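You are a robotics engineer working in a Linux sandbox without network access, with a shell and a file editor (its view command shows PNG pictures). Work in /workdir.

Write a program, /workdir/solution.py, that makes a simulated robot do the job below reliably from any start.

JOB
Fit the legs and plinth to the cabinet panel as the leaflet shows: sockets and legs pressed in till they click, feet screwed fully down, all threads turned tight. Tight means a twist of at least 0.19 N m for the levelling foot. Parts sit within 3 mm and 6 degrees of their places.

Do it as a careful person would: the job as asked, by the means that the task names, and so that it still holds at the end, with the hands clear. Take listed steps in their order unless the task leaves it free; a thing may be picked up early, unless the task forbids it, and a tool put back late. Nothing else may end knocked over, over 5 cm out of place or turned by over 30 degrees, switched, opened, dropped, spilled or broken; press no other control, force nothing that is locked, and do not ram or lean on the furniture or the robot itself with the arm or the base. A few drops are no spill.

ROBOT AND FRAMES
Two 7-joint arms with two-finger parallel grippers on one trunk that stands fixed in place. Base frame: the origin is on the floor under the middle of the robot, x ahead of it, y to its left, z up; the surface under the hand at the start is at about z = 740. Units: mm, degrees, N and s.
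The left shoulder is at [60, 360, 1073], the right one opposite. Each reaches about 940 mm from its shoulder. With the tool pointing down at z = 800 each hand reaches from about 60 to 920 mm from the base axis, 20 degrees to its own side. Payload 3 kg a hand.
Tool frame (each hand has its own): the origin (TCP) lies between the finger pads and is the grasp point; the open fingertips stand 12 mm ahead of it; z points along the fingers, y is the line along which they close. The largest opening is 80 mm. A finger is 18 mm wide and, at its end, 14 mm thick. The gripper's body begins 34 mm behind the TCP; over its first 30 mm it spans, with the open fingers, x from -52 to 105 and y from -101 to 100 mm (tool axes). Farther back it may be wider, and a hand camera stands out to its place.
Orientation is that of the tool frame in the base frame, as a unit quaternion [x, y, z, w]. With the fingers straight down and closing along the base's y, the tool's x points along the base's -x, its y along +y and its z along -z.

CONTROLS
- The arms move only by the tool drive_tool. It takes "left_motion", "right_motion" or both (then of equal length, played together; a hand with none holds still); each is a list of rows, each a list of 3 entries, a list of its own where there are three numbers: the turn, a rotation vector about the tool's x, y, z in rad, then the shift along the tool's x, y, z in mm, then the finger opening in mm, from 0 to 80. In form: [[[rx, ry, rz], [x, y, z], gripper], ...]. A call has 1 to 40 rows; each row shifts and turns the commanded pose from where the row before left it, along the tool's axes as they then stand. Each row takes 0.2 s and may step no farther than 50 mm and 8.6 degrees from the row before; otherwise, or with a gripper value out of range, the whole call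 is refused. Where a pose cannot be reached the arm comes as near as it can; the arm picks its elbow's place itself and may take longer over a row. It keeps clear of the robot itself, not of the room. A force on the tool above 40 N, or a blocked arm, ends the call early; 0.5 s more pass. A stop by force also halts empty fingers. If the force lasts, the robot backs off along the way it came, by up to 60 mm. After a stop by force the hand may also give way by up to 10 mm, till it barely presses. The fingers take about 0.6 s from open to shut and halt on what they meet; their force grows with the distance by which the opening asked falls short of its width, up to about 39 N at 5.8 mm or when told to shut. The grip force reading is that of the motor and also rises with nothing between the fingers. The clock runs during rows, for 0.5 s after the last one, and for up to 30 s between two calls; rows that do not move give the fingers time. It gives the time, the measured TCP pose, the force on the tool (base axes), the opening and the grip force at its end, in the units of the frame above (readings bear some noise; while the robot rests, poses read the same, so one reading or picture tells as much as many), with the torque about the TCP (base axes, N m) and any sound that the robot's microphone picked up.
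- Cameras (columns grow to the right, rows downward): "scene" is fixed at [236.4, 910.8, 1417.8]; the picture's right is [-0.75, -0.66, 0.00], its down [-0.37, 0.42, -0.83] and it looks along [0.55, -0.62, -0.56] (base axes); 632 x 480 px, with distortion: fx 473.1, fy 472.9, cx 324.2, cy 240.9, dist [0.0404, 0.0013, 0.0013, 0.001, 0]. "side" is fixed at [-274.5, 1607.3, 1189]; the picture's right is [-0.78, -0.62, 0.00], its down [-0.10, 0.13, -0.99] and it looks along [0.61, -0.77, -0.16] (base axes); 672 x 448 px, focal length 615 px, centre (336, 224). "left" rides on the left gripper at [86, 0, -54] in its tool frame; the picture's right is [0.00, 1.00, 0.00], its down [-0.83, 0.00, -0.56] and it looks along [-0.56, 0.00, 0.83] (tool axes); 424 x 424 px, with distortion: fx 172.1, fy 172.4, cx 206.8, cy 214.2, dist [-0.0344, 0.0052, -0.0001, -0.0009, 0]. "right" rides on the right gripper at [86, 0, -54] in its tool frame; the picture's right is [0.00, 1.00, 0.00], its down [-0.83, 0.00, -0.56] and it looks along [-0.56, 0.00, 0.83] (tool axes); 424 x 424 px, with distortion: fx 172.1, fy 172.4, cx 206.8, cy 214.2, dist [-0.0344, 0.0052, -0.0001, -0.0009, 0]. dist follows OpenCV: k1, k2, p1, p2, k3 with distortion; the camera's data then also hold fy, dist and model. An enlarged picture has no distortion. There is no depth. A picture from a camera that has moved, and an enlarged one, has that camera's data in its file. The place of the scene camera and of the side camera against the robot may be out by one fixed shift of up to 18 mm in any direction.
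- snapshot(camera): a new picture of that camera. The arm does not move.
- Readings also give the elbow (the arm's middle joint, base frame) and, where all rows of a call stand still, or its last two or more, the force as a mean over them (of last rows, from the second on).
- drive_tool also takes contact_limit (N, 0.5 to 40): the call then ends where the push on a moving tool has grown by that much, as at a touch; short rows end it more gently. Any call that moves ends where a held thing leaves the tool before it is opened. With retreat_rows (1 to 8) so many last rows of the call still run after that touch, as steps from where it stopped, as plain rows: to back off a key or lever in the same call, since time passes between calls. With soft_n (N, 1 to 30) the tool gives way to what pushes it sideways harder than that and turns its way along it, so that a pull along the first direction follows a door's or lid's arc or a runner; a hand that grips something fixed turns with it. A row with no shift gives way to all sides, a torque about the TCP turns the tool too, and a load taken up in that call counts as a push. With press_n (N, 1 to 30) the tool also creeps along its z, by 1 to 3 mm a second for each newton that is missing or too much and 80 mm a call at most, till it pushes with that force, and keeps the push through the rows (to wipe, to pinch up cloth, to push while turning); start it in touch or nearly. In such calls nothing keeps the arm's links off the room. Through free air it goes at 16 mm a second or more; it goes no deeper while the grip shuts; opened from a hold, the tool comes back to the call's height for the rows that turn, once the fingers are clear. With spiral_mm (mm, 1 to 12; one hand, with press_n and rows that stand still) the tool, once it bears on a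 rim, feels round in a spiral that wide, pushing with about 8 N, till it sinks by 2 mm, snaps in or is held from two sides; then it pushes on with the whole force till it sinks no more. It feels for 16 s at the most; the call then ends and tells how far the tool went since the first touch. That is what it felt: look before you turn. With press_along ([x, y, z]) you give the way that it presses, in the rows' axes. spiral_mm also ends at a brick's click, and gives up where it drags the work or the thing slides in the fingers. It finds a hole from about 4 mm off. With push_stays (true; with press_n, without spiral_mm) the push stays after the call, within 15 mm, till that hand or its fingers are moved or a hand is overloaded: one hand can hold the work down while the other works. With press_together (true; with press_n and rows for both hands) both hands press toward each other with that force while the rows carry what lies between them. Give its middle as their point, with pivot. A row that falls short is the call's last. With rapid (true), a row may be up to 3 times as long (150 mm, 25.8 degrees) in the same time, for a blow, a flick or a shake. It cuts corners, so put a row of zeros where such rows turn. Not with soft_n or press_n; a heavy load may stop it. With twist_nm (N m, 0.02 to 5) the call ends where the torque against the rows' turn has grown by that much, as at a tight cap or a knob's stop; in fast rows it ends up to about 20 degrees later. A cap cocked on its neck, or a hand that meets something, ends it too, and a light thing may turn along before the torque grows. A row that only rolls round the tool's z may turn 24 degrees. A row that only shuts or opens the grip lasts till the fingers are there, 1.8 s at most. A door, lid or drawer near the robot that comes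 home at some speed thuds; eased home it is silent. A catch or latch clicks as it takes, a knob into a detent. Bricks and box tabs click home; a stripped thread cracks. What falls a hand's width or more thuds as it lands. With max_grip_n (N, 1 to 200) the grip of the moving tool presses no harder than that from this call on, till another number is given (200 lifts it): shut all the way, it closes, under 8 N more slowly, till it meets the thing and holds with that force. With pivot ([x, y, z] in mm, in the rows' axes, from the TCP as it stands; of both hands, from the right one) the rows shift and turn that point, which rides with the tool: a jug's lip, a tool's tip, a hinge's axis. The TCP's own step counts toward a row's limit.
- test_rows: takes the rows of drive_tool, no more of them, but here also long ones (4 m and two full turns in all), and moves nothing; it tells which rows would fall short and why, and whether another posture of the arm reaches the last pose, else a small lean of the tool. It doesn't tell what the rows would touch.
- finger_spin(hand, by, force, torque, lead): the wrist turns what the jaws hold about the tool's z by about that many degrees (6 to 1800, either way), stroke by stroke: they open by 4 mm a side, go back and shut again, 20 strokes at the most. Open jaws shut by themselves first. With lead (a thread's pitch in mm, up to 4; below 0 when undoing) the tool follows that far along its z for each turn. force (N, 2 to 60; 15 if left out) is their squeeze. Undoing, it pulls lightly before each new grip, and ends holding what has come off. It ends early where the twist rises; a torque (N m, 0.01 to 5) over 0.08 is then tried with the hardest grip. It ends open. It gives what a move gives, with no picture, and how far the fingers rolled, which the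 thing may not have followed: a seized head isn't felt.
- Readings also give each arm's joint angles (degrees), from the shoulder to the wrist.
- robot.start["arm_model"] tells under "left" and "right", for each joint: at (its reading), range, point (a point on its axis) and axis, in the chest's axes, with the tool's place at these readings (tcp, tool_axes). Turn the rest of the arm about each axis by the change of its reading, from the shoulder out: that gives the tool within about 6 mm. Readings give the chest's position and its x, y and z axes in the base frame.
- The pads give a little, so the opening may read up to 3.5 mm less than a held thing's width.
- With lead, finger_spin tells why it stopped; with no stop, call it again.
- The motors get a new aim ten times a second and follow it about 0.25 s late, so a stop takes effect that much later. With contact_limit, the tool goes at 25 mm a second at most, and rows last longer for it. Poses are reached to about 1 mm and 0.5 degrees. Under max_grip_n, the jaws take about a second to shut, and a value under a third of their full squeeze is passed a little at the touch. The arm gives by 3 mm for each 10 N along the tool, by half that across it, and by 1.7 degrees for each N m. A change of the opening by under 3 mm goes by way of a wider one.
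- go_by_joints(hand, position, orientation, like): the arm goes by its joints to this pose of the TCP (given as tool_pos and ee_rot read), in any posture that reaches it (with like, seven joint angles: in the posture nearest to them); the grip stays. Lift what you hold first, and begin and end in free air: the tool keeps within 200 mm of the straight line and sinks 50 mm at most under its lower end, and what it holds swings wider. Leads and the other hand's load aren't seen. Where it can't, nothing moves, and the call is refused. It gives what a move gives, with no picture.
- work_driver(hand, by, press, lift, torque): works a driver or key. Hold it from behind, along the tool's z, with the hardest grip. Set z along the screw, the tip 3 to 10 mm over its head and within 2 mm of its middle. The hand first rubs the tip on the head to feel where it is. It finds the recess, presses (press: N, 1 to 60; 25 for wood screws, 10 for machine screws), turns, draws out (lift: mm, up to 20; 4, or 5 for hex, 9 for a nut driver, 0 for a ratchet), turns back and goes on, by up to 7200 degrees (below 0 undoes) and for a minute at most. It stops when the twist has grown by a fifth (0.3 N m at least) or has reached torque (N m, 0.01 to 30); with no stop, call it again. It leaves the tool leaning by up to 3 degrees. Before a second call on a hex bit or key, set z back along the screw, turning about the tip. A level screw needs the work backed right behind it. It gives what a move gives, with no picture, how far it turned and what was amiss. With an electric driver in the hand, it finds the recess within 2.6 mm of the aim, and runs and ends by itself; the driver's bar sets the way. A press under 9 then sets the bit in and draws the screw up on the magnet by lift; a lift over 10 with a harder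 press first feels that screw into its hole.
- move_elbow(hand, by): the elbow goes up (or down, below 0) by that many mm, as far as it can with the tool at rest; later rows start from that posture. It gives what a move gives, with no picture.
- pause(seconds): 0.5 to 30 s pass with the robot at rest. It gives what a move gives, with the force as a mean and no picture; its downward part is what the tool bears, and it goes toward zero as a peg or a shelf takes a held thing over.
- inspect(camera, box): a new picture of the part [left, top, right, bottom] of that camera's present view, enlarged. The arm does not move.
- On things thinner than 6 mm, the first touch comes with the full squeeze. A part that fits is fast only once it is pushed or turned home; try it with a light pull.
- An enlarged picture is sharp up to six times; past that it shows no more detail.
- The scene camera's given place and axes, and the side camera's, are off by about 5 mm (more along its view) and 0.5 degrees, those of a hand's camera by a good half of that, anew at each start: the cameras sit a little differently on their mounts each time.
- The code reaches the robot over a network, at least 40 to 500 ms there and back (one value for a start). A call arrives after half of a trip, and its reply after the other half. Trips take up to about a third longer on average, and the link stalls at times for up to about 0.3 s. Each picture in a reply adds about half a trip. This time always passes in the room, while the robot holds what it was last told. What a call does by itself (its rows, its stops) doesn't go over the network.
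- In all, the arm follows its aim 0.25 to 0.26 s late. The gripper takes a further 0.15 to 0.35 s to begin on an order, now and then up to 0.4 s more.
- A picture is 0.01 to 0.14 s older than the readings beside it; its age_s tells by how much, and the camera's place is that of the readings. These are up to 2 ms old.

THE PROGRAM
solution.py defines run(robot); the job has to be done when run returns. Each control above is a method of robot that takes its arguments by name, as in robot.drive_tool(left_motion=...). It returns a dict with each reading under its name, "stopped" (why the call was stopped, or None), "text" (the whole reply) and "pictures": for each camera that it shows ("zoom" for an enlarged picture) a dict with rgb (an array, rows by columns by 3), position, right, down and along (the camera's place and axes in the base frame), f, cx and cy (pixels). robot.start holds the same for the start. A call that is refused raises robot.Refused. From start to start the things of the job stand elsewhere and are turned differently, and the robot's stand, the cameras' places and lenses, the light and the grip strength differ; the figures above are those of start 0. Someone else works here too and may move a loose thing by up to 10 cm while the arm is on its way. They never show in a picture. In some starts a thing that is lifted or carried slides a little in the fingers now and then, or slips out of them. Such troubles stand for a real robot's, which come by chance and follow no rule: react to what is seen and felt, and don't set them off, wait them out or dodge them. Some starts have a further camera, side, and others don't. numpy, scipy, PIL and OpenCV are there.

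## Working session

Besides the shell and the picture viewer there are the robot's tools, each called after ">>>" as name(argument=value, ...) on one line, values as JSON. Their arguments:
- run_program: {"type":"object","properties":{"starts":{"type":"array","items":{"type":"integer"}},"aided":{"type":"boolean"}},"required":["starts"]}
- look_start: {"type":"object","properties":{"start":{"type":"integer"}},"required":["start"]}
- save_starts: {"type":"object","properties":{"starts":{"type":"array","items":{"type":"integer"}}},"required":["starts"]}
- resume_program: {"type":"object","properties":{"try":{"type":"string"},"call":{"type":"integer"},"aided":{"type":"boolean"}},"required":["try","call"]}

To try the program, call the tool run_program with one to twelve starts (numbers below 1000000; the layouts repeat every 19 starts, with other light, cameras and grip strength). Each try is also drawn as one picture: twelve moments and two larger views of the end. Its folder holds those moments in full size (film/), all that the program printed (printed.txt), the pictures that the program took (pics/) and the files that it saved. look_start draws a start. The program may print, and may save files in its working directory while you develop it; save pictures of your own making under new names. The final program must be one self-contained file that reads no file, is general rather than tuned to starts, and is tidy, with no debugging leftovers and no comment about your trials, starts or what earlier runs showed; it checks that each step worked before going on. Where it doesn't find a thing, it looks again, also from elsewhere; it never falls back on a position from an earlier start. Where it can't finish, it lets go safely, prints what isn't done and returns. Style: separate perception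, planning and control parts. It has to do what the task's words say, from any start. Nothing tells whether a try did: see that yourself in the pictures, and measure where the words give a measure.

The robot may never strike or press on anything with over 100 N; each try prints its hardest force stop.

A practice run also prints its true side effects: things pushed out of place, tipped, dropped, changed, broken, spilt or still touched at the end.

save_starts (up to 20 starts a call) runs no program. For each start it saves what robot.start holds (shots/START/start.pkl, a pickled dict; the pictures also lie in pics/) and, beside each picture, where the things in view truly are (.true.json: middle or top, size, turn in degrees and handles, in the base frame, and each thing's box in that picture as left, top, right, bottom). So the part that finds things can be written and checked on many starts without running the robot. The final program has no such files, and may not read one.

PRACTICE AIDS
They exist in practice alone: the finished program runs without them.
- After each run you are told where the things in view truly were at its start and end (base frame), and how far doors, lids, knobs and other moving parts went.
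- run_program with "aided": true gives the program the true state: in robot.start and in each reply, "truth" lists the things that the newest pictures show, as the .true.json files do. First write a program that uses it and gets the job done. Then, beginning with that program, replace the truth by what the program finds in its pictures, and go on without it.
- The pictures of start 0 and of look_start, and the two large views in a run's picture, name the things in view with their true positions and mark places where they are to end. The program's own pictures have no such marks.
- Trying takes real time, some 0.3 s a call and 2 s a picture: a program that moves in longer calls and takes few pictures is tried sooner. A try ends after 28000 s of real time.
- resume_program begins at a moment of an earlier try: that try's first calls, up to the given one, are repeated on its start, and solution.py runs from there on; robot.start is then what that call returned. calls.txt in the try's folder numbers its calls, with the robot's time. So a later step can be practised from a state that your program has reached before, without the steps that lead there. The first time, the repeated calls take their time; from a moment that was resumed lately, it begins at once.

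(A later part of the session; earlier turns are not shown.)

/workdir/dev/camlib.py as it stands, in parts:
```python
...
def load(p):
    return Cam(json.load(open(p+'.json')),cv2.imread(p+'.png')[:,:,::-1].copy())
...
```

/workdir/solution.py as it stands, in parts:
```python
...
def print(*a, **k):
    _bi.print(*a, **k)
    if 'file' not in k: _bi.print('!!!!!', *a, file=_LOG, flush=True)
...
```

View /workdir/runs/016_start7/film.png

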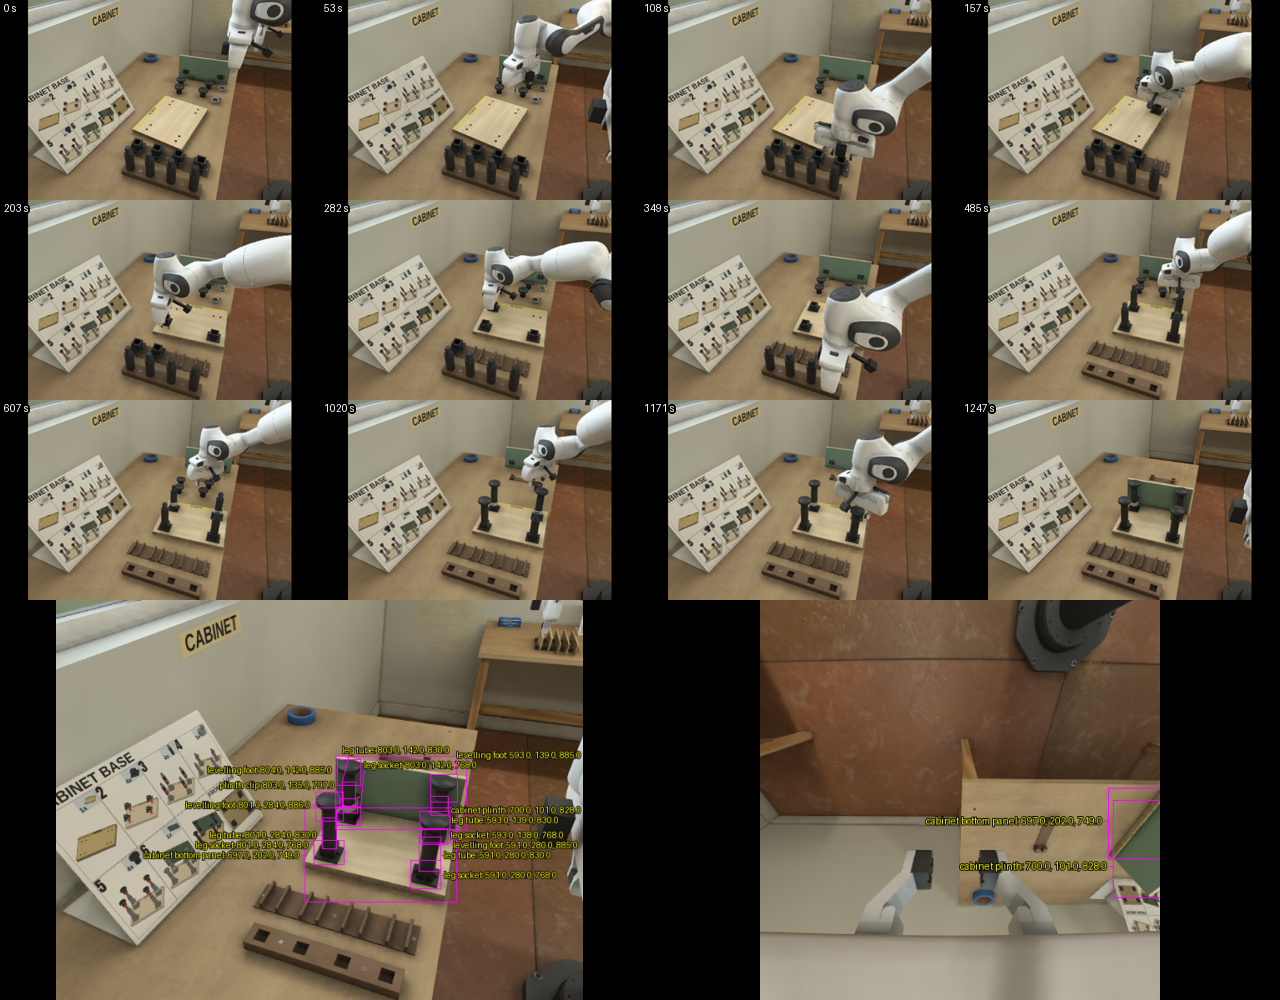

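```bash
cd /workdir && L=runs/016_start3/log.txt; sed -n '/===== moving the panel/,/===== socket 1/p' $L | grep -v '^ *[0-9]* [lr] n.* w\(80\|74\)' | cut -c1-190; sed -n '/===== leg 3/,$p' $L | grep -v '^ *[0-9]* [lr] n.*10[028]0\.\]' | grep -v '^  File\|^    [a-z~^]' | cut -c1-170
```

```text
===== moving the panel call 58 clock 137.1 cpu 52
  59 l n21 [ 430.  560. 1080.] y-0 l0.0 e[1.  1.  0.4] a0.1 F[ 0.1 -0.1 -0.1] w11.9 
  60 r n22 [773.4  -9.1 830.5] y26 l5.0 e[-1.1  5.2  4.6] a0.5 F[ 0.7 -0.4  0.5] w73.8 
  61   locate foot [779.38  -6.32 782.74] d[1.71 0.68 0.  ] yaw0.0 dang0.0 tilt0.0 q0.64 est-true [ 0.38  0.68 -1.26] yaw 22.0 truetilt 0
  62 r n3 [776.7  -7.6 810.6] y26 l5.0 e[-1.6  4.6  4.1] a0.5 F[-0.5  0.5 -0.1] w73.8 
  63 r n3 [777.6  -7.2 799.7] y26 l5.0 e[-1.5  3.8  3.8] a0.5 F[0.1 0.5 0.7] w73.8 
  64 r n5 [779.4  -6.3 776.7] y26 l5.0 e[-0.4  1.7  1.7] a0.2 F[-0.6  0.   0.4] w73.8 6 
  65 r n2 [779.4  -6.3 776.7] y26 l5.0 e[-0.4  1.4  1.4] a0.2 F[ 0.2 -0.1  0.1] w53.1 
  66 r n4 [779.4  -6.3 811.7] y26 l5.0 e[-0.5  1.7  1.5] a0.1 F[ 1.  -0.6 -0.5] w53.1 
!!!!! moving the panel: there is no free spot for the foot
   TRUTH panel[760, 213, 749]y-96t0 clip[606, -37, 749]y-70t0 clip[620, -128, 749]y-82t0 plinth[732, -207, 816]y-90t0 socket[670, 116, 767]y84t0 tube[613, 530, 806]y-90t0 foot[694, -13, 762]
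  68 r n9 [779.4  -6.3 931.7] y26 l5.0 e[-2.1  0.4  0.7] a0.1 F[ 0.5  0.2 -0.4] w53.1 
  69 r n27 [ 420. -520. 1080.] y26 l5.0 e[-3.4  1.   0. ] a0.1 F[-1.3  0.2  0. ] w52.7 
  70 l n15 [ 726.1  213.5 1032.7] y-0 l0.0 e[ 0.  -0.8 -0. ] a0.2 F[ 0.5 -0.4  0.3] w11.9 
  71   locate panel [760.   213.74 756.74] d[-0.2   0.27  0.  ] yaw-95.8 dang0.3 tilt0.0 q0.83 est-true [ 0.    0.74 -1.26] yaw 0.2 truetilt 0
  72 l n10 [ 660.  520. 1020.] y-0 l0.0 e[1.5 0.  1.4] a0.2 F[ 0.2 -0.8  1. ] w11.9 
  74 l n5 [ 760.  380. 1020.] y-0 l0.0 e[-0.7  0.9 -0.8] a0.2 F[-0.5  0.7  0.3] w11.9 
  76 l n6 [ 680.  200. 1020.] y-0 l0.0 e[-0.1 -0.6  1.4] a0.2 F[-0.3  0.   0.3] w11.9 
  78 l n14 [ 430.  560. 1080.] y-0 l0.0 e[ 2.2 -0.5 -0.3] a0.1 F[0.6 0.3 0.3] w11.9 
  79 r n22 [ 660.  -20. 1020.] y-0 l0.0 e[-2.   1.8  0.3] a0.3 F[0.  0.8 0. ] w52.7 
  81 r n6 [ 740. -120. 1020.] y-0 l0.0 e[ 0.   0.9 -0.4] a0.3 F[-0.1  0.  -0.1] w52.7 
  83 r n5 [ 620. -130. 1020.] y-0 l0.0 e[-0.3  1.6  0.3] a0.3 F[ 0.6 -0.6 -0.2] w52.7 
  84   locate plinth [ 731.44 -209.38  884.74] d[-0.56 -1.38  0.  ] yaw-0.0 dang0.0 tilt0.0 q0.54 est-true [-0.56  0.62 -1.26] yaw -0.0 truetilt 0
   stock socket[695 430 787]y0 socket[863 430 787]y0 socket[779 430 787]y0 leg[842 530 867]y0 leg[690 530 867]y0 leg[765 530 867]y0 leg[613 530 867]y0 clip[ 618 -120  757]y-80 clip[603 -29 7
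  85 r n18 [ 420. -520. 1080.] y-0 l0.0 e[-2.6 -1.  -0.4] a0.3 F[ 0.3  0.4 -0.6] w52.6 
  86 l n21 [669.8 117.4 835.7] y-96 l0.0 e[ 0.7  4.6 -1. ] a0.2 F[0.1 0.2 0.1] w56.4 
  87   locate socket [670.04 116.14 786.74] d[ 0.28 -1.26  0.  ] yaw-95.8 dang0.0 tilt0.0 q0.71 est-true [ 0.04  0.14 -0.76] yaw 0.2 truetilt 0
  88 l n3 [670.  116.1 814.7] y-96 l0.0 e[-0.1  2.   0.1] a0.2 F[ 0.1 -0.6  0.1] w56.4 
  89 l n3 [670.  116.1 803.7] y-96 l0.0 e[-0.7  0.9  0.4] a0.2 F[-0.7  0.5  0.3] w56.4 
  90 l n4 [670.  116.1 785.7] y-96 l0.0 e[0.5 0.3 0.2] a0.2 F[ 0.4 -0.4 -0.1] w56.4 6 
  91 l n2 [670.  116.1 785.7] y-96 l0.0 e[0.2 0.4 0.3] a0.2 F[-0.3 -0.1  0.3] w33.4 
  93 l n47 [585.  276.2 785.7] y-180 l0.0 e[ 0.9  1.6 -0. ] a0.5 F[ 2.6  0.7 -0.5] w34.5 
  94 l n2 [585.  276.2 785.7] y-180 l0.0 e[0.5 0.4 0.1] a0.3 F[ 0.5  0.1 -0.3] w55.8 
  95 l n4 [585.  276.2 830.7] y-180 l0.0 e[-1.   0.  -0.2] a0.2 F[ 0.9 -0.7  0.4] w55.8 
  96 l n31 [ 655.9  196.2 1032.7] y-0 l0.0 e[ 1.5 -0.2  0.1] a0.3 F[-0.4 -0.5 -0.2] w55.8 
  97   locate panel [698.64 209.08 756.74] d[ 8.64 12.92  0.  ] yaw-174.4 dang5.6 tilt0.0 q0.78 est-true [-0.36  0.08 -1.26] yaw -0.4 truetilt 0
===== socket 1 call 97 clock 256.4 cpu 100
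===== leg 3 call 188 clock 393.6 cpu 104
 189 l n13 [613.  530.5 914.7] y-0 l0.0 e[ 0.1 -0.2  0.6] a0.5 F[-1.  -0.8 -0.1] w44.1 
 190   locate leg [613.83 530.36 866.74] d[ 0.83 -0.14  0.  ] yaw-0.1 dang0.0 tilt0.0 q0.54 est-true [ 0.83  0.36 -0.76] yaw -0.1 truetilt 0
 191 l n3 [613.8 530.4 894.7] y-0 l0.0 e[ 0.8 -0.6 -0.3] a0.5 F[ 0.7 -0.5 -0.9] w44.1 
 192 l n3 [613.8 530.4 883.7] y-0 l0.0 e[ 1.   0.  -0.5] a0.3 F[-0.1  0.8  0.4] w44.1 
 193 l n7 [613.8 530.4 850.7] y-0 l0.0 e[ 0.6  1.5 -1.4] a0.2 F[-0.2 -0.4  0.5] w44.1 6 
 194 l n2 [613.8 530.4 850.7] y-0 l0.0 e[ 0.6  1.4 -1.5] a0.2 F[ 0.1  0.  -0.1] w30.9 
!!!!! leg 3: the fingers did not close on the leg
   TRUTH panel[699, 208, 749]y-174t0 clip[606, -37, 749]y-70t0 clip[620, -128, 749]y-82t0 plinth[732, -207, 816]y-90t0 socket[586, 277, 767]y6t0 tube[613, 531, 807]y-90t1
 196 l n2 [613.8 530.4 850.7] y-0 l0.0 e[ 0.6  1.4 -1.5] a0.2 F[ 0.2 -0.1  0.1] w42.7 
 197 l n9 [613.8 530.4 970.7] y-0 l0.0 e[-0.2  0.1 -1.4] a0.2 F[0.4 0.9 0.7] w42.7 
 198 l n12 [ 665.8  208.7 1032.7] y-0 l0.0 e[-0.7 -1.  -0.2] a0.3 F[ 0.  -0.1 -0.2] w42.7 
 199   locate panel [699.2  208.4  756.74] d[-0.72 -0.31  0.  ] yaw-174.2 dang0.2 tilt0.0 q0.69 est-true [ 0.2   0.4  -1.26] yaw -0.2 truetilt 0
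 212   locate plinth [ 731.57 -209.49  884.74] d[-0.43 -1.49  0.  ] yaw-0.1 dang0.1 tilt0.0 q0.53 est-true [-0.42  0.51 -1.26] yaw -0.1 truetilt 0
   stock leg[841 530 867]y0 leg[690 530 867]y0 leg[765 530 867]y0 leg[613 530 867]y0 clip[ 618 -120  757]y-80 clip[603 -29 757]y-72 foot[693 -13 783]y0 foot[713 -94 783]y
 214 l n11 [613.  530.  914.7] y-0 l0.0 e[ 1.3 -0.3 -0.3] a0.2 F[ 0.1  0.6 -1. ] w44.5 
 215   locate leg [613.8  530.37 866.74] d[0.8  0.37 0.  ] yaw-0.1 dang0.0 tilt0.0 q0.53 est-true [ 0.8   0.37 -0.76] yaw -0.1 truetilt 0
 216 l n3 [613.8 530.4 894.7] y-0 l0.0 e[ 0.4 -0.3 -0.5] a0.2 F[-0.7 -0.7 -0.8] w44.5 
 217 l n3 [613.8 530.4 883.7] y-0 l0.0 e[ 0.4  0.1 -1.6] a0.2 F[ 0.1  0.3 -0.1] w44.5 
 218 l n7 [613.8 530.4 850.7] y-0 l0.0 e[-0.7  0.4 -0.8] a0.2 F[ 0.4 -0.5  0.8] w44.5 6 
 219 l n2 [613.8 530.4 850.7] y-0 l0.0 e[ 0.   0.4 -0.6] a0.2 F[-0.1  0.   0.2] w30.5 
!!!!! leg 3: the fingers did not close on the leg
   TRUTH panel[699, 208, 749]y-174t0 clip[606, -37, 749]y-70t0 clip[620, -128, 749]y-82t0 plinth[732, -207, 816]y-90t0 socket[586, 277, 767]y6t0 tube[613, 530, 807]y-90t1
 221 l n2 [613.8 530.4 850.7] y-0 l0.0 e[ 0.   0.4 -0.6] a0.2 F[-0.  -0.  -0.1] w42.5 
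 222 l n9 [613.8 530.4 970.7] y-0 l0.0 e[0.3 0.6 0.2] a0.2 F[ 0.1  0.1 -0.1] w42.5 
 223 l n12 [ 665.1  208.4 1032.7] y-0 l0.0 e[ 0.4  1.6 -0.8] a0.0 F[0.7 0.3 0.3] w42.5 
 224   locate panel [699.12 208.17 756.74] d[-0.09 -0.22  0.  ] yaw-174.2 dang0.0 tilt0.0 q0.67 est-true [ 0.12  0.17 -1.26] yaw -0.2 truetilt 0
 237   locate plinth [ 731.35 -209.47  884.74] d[-0.65 -1.47  0.  ] yaw-0.0 dang0.0 tilt0.0 q0.56 est-true [-0.65  0.53 -1.26] yaw -0.0 truetilt 0
   stock leg[841 530 867]y0 leg[690 530 867]y0 leg[765 530 867]y0 leg[613 530 867]y0 clip[ 618 -120  757]y-80 clip[604 -28 757]y-80 foot[693 -13 783]y0 foot[713 -94 783]y
 239 l n11 [613.  530.  914.7] y-0 l0.0 e[1.8 0.3 0.6] a0.2 F[ 0.1 -0.2 -0.2] w44.4 
 240   locate leg [613.82 530.43 866.74] d[0.82 0.43 0.  ] yaw-0.1 dang0.0 tilt0.0 q0.54 est-true [ 0.82  0.43 -0.76] yaw -0.1 truetilt 0
 241 l n3 [613.8 530.4 894.7] y-0 l0.0 e[ 0.7  1.2 -0.3] a0.2 F[-0.7  0.4  0.1] w44.4 
 242 l n3 [613.8 530.4 883.7] y-0 l0.0 e[1.  1.3 0.4] a0.2 F[0.  0.4 0.4] w44.4 
 243 l n7 [613.8 530.4 850.7] y-0 l0.0 e[-0.5 -0.  -0.3] a0.2 F[-0.4 -0.1  0.4] w44.4 6 
 244 l n2 [613.8 530.4 850.7] y-0 l0.0 e[0.4 0.1 2.7] a0.3 F[-0.  -0.1  3.8] w21.5 
 245 l n4 [613.8 530.4 885.7] y-0 l0.0 e[ 0.4  0.9 -0.4] a0.2 F[ 0.1 -0.1 -0.9] w21.5 
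 246 l n19 [809.3 157.  968.4] y6 l0.1 e[ 0.1 -2.1 -0.2] a0.4 F[-0.2 -0.2  0.3] w21.5 
 247   locate_held leg [809.12 155.41 984.43] d[-0.7   0.49 -0.11] yaw5.7 dang0.6 tilt0.2 q0.64 est-true [-0.1   0.33  0.93] yaw -0.3 truetilt 0
 248   locate socket [810.97 158.19 786.74] d[1.15 1.14 0.  ] yaw-174.2 dang0.0 tilt0.0 q0.45 est-true [ 0.97  1.19 -1.76] yaw -0.2 truetilt 0
 249 l n7 [811.3 157.7 915.5] y6 l0.7 e[ 0.1 -0.6 -0.9] a0.2 F[ 0.8 -0.7 -0.4] w21.5 
 250 l n2 [811.3 157.7 905.5] y6 l0.7 e[-0.5  0.6 -0. ] a0.2 F[-0.3 -0.4 -0.4] w21.5 
 251 l n2 [811.3 157.7 899.5] y6 l0.7 e[-0.5 -0.5 -0.4] a0.2 F[-0.3 -0.5 -2. ] w21.5 
 252 l n2 [811.3 157.7 896.5] y6 l0.7 e[-0.5  0.2 -0.4] a0.3 F[ 0.3  0.3 -0.4] w21.5 
 253 l n16 [811.3 157.7 873.5] y6 l0.7 e[-0.2 -0.4  3. ] a0.2 F[-2.   0.5 -0.7] w21.5 7 row 16 (left hand): CONTACT heard: snap
 254 l n2 [811.1 157.3 876.5] y6 l0.7 e[0. 0. 0.] a0.2 F[-1.9  0.4 -2.2] w21.5 
 255 l n2 [811.1 157.3 876.5] y6 l0.7 e[0.4 0.1 0.7] a0.2 F[-0.5 -0.2 -0.5] w44.3 
 256 l n4 [810.6 157.2 916.5] y6 l0.7 e[ 0.8 -0.6 -0.7] a0.2 F[-1.1 -0.4 -0.2] w44.3 
 257 l n2 [810.8 157.8 915.7] y6 l0.0 e[ 0.5 -0.2 -0.8] a0.3 F[-0.6  0.9  0.7] w44.3 
 258 l n2 [810.8 157.8 915.7] y6 l0.0 e[ 0.6 -0.2 -0.7] a0.4 F[-0.1  0.1 -0.1] w0.0 
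 259 l n15 [810.8 157.8 886.2] y6 l0.0 e[ 0.9 -0.6 17.4] a0.3 F[-0.7  0.5  3.3] w0.0 20 row 14 (left hand): CONTACT
 260 l n4 [810.8 157.8 948.6] y6 l0.0 e[ 1.3  0.5 -1.4] a0.4 F[ 0.3 -0.5 -1.2] w0.0 
!!!!! leg 3: the leg stands 1.9 mm too high
Traceback (most recent call last):
<run_path>.Failure: the leg stands 1.9 mm too high

END call 260 clock 573.5 cpu 183
```

```bash
cd /workdir && for r in runs/016_start3 runs/016_start7; do stat -c '%y %n' $r/solution.py $r/log.txt $r/pics | cut -c12-19,36-; done; grep -A1 ' 25 row\| 5 row' runs/016_start7/log.txt runs/016_start3/log.txt | grep CONTACT | cut -d: -f2- | cut -c1-120; python - <<'E'
import json,glob
print({tuple(t['foot_top_z']) for f in glob.glob('/workdir/shots/*/pics/*.true.json') for t in json.load(open(f))['things'] if 'panel' in t['name']})
E
sed -n '/===== foot 3/,/===== foot 1/p' runs/016_start7/log.txt | cut -c1-170; grep -n 'locate clip\|held clip' runs/016_start7/log.txt | cut -c1-170;  sed -n '/===== foot 2/,/!!!!!/p' runs/016_start7/log.txt | cut -c1-150
```

```text
19:17:38 runs/016_start3/solution.py
19:29:55 runs/016_start3/log.txt
19:29:29 runs/016_start3/pics
19:17:40 runs/016_start7/solution.py
19:37:06 runs/016_start7/log.txt
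19:37:02 runs/016_start7/pics
  58 l n17 [691.  125.1 781.2] y-100 l0.0 e[ 0.9 -1.1 19.2] a0.2 F[-1.2  0.1  3.9] w12.2 25 row 15 (left hand): CONTACT
 101 l n17 [798.1 285.2 781.2] y2 l0.0 e[ 1.5 -0.3 19.2] a0.3 F[1.3 0.1 1.7] w11.7 25 row 16 (left hand): CONTACT
 106 l n17 [588.2 277.5 781.2] y2 l0.0 e[ 2.   0.5 19. ] a0.3 F[-0.3  0.4  2.9] w11.7 25 row 13 (left hand): CONTACT
 136 l n17 [804.2 143.4 781.2] y2 l0.0 e[ 0.2  0.  19. ] a0.2 F[-1.8  0.5  3.8] w12.3 25 row 15 (left hand): CONTACT
 164 l n17 [594.1 136.1 781.2] y2 l0.0 e[-0.2  0.8 19.1] a0.1 F[-0.5  0.   0.4] w12.3 25 row 15 (left hand): CONTACT
 321 l n11 [805.  144.3 912.7] y-88 l0.0 e[0.1 0.2 7.2] a0.3 F[-0.8  0.6  1. ] w0.1 5 row 11 (left hand): CONTACT
 343 l n11 [799.5 286.4 912.7] y-88 l0.0 e[0.1 0.  7.3] a0.2 F[0.3 0.9 0.2] w0.1 5 row 10 (left hand): CONTACT
 380 l n11 [594.3 137.7 912.7] y-88 l0.0 e[ 0.2 -0.8  7. ] a0.3 F[ 0.1 -0.3  1. ] w0.1 5 row 10 (left hand): CONTACT
 437 l n11 [591.  281.  912.7] y-89 l0.0 e[-0.3 -0.2  7.2] a0.2 F[-0.6 -0.2  0. ] w0.1 5 row 10 (left hand): CONTACT
  57 l n17 [670.4 116.7 780.1] y-96 l0.0 e[ 0.4  0.8 20.2] a0.2 F[-0.9  0.8  2.6] w11.9 25 row 14 (left hand): CONTACT
 126 l n17 [795.7 299.3 780.1] y6 l0.0 e[ 0.7  0.5 20.1] a0.0 F[-0.8  1.   2.7] w12.2 25 row 14 (left hand): CONTACT
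 131 l n17 [586.7 278.9 780.1] y6 l0.0 e[ 0.8 -0.1 20.3] a0.0 F[-1.3 -0.4  0.6] w12.1 25 row 13 (left hand): CONTACT
 160 l n17 [810.2 158.3 780.1] y6 l0.0 e[ 0.4  0.2 20.2] a0.2 F[0.1 0.9 3.2] w12.0 25 row 15 (left hand): CONTACT
 187 l n17 [601.5 136.8 780.1] y6 l0.0 e[-0.4 -1.4 20.1] a0.4 F[-2.1 -1.8  3.2] w11.8 25 row 15 (left hand): CONTACT
{(740.0, 758.0)}
===== foot 3 call 300 clock 599.5 cpu 70
 301 l n25 [694.5 -41.3 831.8] y-47 l0.0 e[ 0.3 -0.4  1.1] a0.2 F[-0.1  0.9 -0.3] w74.0 
 302   locate foot [695.13 -40.06 783.85] d[0.63 1.27 0.  ] yaw0.0 dang0.0 tilt0.0 q0.61 est-true [ 0.13 -0.06 -0.15] yaw 0.0 truetilt 0
 303 l n3 [695.1 -40.1 811.8] y-47 l0.0 e[0.2 1.  0.4] a0.2 F[-0.6 -0.3  0.2] w74.0 
 304 l n3 [695.1 -40.1 800.8] y-47 l0.0 e[-0.   1.1  0.8] a0.2 F[ 0.6 -0.3  0.1] w74.0 
 305 l n5 [695.1 -40.1 777.8] y-47 l0.0 e[-0.3 -0.4 -0. ] a0.2 F[-0.7 -0.4 -0.1] w74.0 6 
 306 l n2 [695.1 -40.1 777.8] y-47 l0.0 e[-0.3 -0.4  0.1] a0.2 F[-0.   0.1  0. ] w52.8 
 307 l n4 [695.1 -40.1 812.8] y-47 l0.0 e[-0.   0.4 -0.3] a0.2 F[ 0.1 -0.4 -0.5] w53.1 
 308 l n15 [804.2 143.  978.8] y-0 l0.1 e[-0.2 -0.1  0.5] a0.1 F[-0.1  0.4 -0.3] w53.1 
 309   locate_held foot [804.15 143.23 985.74] d[0.24 0.34 0.39] yaw47.2 dang0.3 tilt0.3 q0.66 est-true [ 0.27  0.25 -0.26] yaw 0.2 truetilt 0
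 310   locate leg [804.99 144.27 890.85] d[0.91 1.22 0.  ] yaw-177.9 dang0.0 tilt0.0 q0.57 est-true [ 0.99  0.27 -0.65] yaw -0.9 truetilt 0
 311 l n4 [804.8 143.9 950.4] y-0 l0.4 e[-0.4 -0.5 -0.1] a0.2 F[-0.9 -0.5  0. ] w53.1 
 312 l n2 [804.8 143.9 940.4] y-0 l0.4 e[-0.2 -0.2  0.3] a0.3 F[-0.6  0.4  0.3] w53.1 
 313 l n2 [804.8 143.9 934.4] y-0 l0.4 e[-0.4 -0.  -0.3] a0.4 F[-0.1 -0.1 -0.1] w53.1 
 314 l n2 [804.8 143.9 931.4] y-0 l0.4 e[ 0.4 -0.   0.2] a0.4 F[ 0.5  0.4 -0.3] w53.1 
 315 l n16 [804.8 143.9 908.4] y-0 l0.4 e[-0.  -0.4  1.9] a0.3 F[ 0.3 -0.5  3. ] w53.1 7 
   spin the twist at the wrist rose to the torque asked for ['fingers rolled: 1072.0', 'strokes: 8'] [805.1, 143.9, 902.3]
 317 l n2 [805.1 143.9 902.3] y-122 l0.5 e[0. 0. 0.] a0.0 F[-0.  0. -0.] w80.1 
 318 l n3 [805.3 143.7 932.3] y-122 l0.5 e[-0.  -0.2  0.6] a0.0 F[-0.2  0.1  0. ] w80.1 
 319 l n6 [805.  144.3 932.8] y-88 l0.0 e[ 0.2 -0.3 -0.3] a0.3 F[ 0.   0.1 -0.5] w80.1 
 320 l n2 [805.  144.3 932.8] y-88 l0.0 e[ 0.2 -0.3 -0.3] a0.3 F[0.  0.  0.1] w0.1 
 321 l n11 [805.  144.3 912.7] y-88 l0.0 e[0.1 0.2 7.2] a0.3 F[-0.8  0.6  1. ] w0.1 5 row 11 (left hand): CONTACT
 322 l n4 [805.  144.3 964.9] y-88 l0.0 e[-0.1  0.6 -0.2] a0.3 F[-0.9  1.2  0.9] w0.1 
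===== foot 1 call 322 clock 714.5 cpu 72
249: 247   locate clip [623.23  -4.31 757.85] d[-0.44  0.69  0.  ] yaw-119.2 dang0.8 tilt0.0 q0.46 est-true [ 0.32  0.71 -0.15] yaw -0.2 truetilt 0
256: 254   locate_held clip [803.91 145.06 959.33] d[0.3  0.33 0.68] yaw-87.4 dang0.5 tilt0.4 q0.55 est-true [0.31 1.12 0.28] yaw 0.6 truetilt 0
267: 265   locate clip [803.8  143.94 805.85] d[-0.97 -0.06  0.  ] yaw-87.8 dang0.1 tilt0.0 q0.48 est-true [-0.89 -0.05 -0.15] yaw 0.2 truetilt 0
285: 282   locate clip [ 603.56 -134.08  757.85] d[-0.44 -0.08  0.  ] yaw-105.3 dang1.3 tilt0.0 q0.49 est-true [-0.55  0.2  -0.15] yaw -1.3 truetilt 0
292: 289   locate_held clip [593.88 138.12 959.12] d[ 0.03  0.16 -0.13] yaw-87.7 dang0.5 tilt0.4 q0.57 est-true [0.18 0.07 0.16] yaw -1.7 truetilt 0
303: 300   locate clip [594.06 136.1  805.85] d[-0.17  0.72  0.  ] yaw-85.8 dang2.1 tilt0.0 q0.48 est-true [-0.36  0.12 -0.15] yaw 0.2 truetilt 0
445: 440   locate clip [802.83 142.47 805.85] d[-0.03  0.62  0.  ] yaw-88.7 dang0.6 tilt0.0 q0.48 est-true [-0.98  0.47 -0.15] yaw 0.3 truetilt 0
447: 442   locate clip [592.62 138.76 805.85] d[-0.26 -0.25  0.  ] yaw-86.7 dang2.5 tilt0.0 q0.46 est-true [-0.93 -0.23 -0.15] yaw 0.3 truetilt 0
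===== foot 2 call 381 clock 975.5 cpu 76
 382 l n17 [ 430.  560. 1080.] y-0 l0.0 e[-0.7  0.   1.1] a0.3 F[0.3 0.  0. ] w0.1 
 383 r n21 [ 831.3 -117.3  830.9] y17 l11.0 e[ 0.2 -0.4 -2.1] a0.4 F[ 0.3 -0.4  0.3] w74.1 
 384   locate foot [ 842.09 -112.84  783.85] d[0.92 1.33 0.  ] yaw0.0 dang0.0 tilt0.0 q0.60 est-true [ 1.09  0.16 -0.15] yaw -4.0 truetilt 0
 385 r n3 [ 835.9 -114.8  811.2] y17 l11.0 e[ 0.2 -0.1 -2. ] a0.4 F[ 0.3  0.6 -0.6] w74.1 
 386 r n3 [ 837.9 -114.2  800.4] y17 l11.0 e[-0.2  0.6 -1.3] a0.4 F[ 0.7 -0.1  0.2] w74.1 
 387 r n5 [ 842.1 -112.8  777.8] y17 l11.0 e[-0.1  0.  -0.5] a0.4 F[-0.5  0.  -0.3] w74.1 6 
 388 r n2 [ 842.1 -112.8  777.8] y17 l11.0 e[-0.2 -0.1 -1. ] a0.2 F[-0.1 -0.   0.2] w52.8 
 389 r n4 [ 842.1 -112.8  812.8] y17 l11.0 e[-0.3 -0.4 -1.6] a0.2 F[-0.4  0.7  0.1] w52.8 
 390 r n10 [634.9 -65.  822.3] y17 l10.9 e[-1.1 -0.2 -1.4] a0.2 F[-0.6 -0.4  0. ] w52.8 
 391 r n3 [634.9 -65.  809.3] y17 l10.9 e[-0.7 -0.6 -0.9] a0.2 F[-0.6 -0.1 -0.1] w52.8 
 392 r n2 [634.9 -65.  802.3] y17 l10.9 e[0.3 0.1 0.2] a0.2 F[-0.5 -0.1 -0.1] w52.8 
 393 r n22 [634.9 -65.  770.3] y17 l10.9 e[-0.1  0.2  6.7] a0.2 F[-0.1  0.5  0.6] w52.8 3 row 20 (right hand): CONTACT
 394 r n2 [635. -65. 777.] y17 l10.9 e[-0.2  0.2  0. ] a0.2 F[ 0.1  0.  -0.1] w73.7 
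 395 r n5 [626.6 -67.6 822.2] y17 l10.9 e[-0.4  0.2  0.2] a0.2 F[-0.3 -1.2  0.8] w73.7 
 396 r n20 [ 420. -520. 1080.] y-0 l0.0 e[-0.4 -0.1 -0.2] a0.3 F[-0.5 -0.2  0.2] w73.7 
 397 l n23 [634.9 -64.8 831.8] y-36 l0.0 e[-1.7 -0.8  2.5] a0.2 F[ 0.6 -0.1  0.5] w73.9 
 398   locate foot [637.98 -66.99 783.85] d[ 3.1  -2.19  0.  ] yaw-0.4 dang0.0 tilt0.0 q0.06 est-true [ 6.98 59.01 -0.15] yaw -5.4 truetilt 0
!!!!! foot 2: the foot is not where it was expected
```

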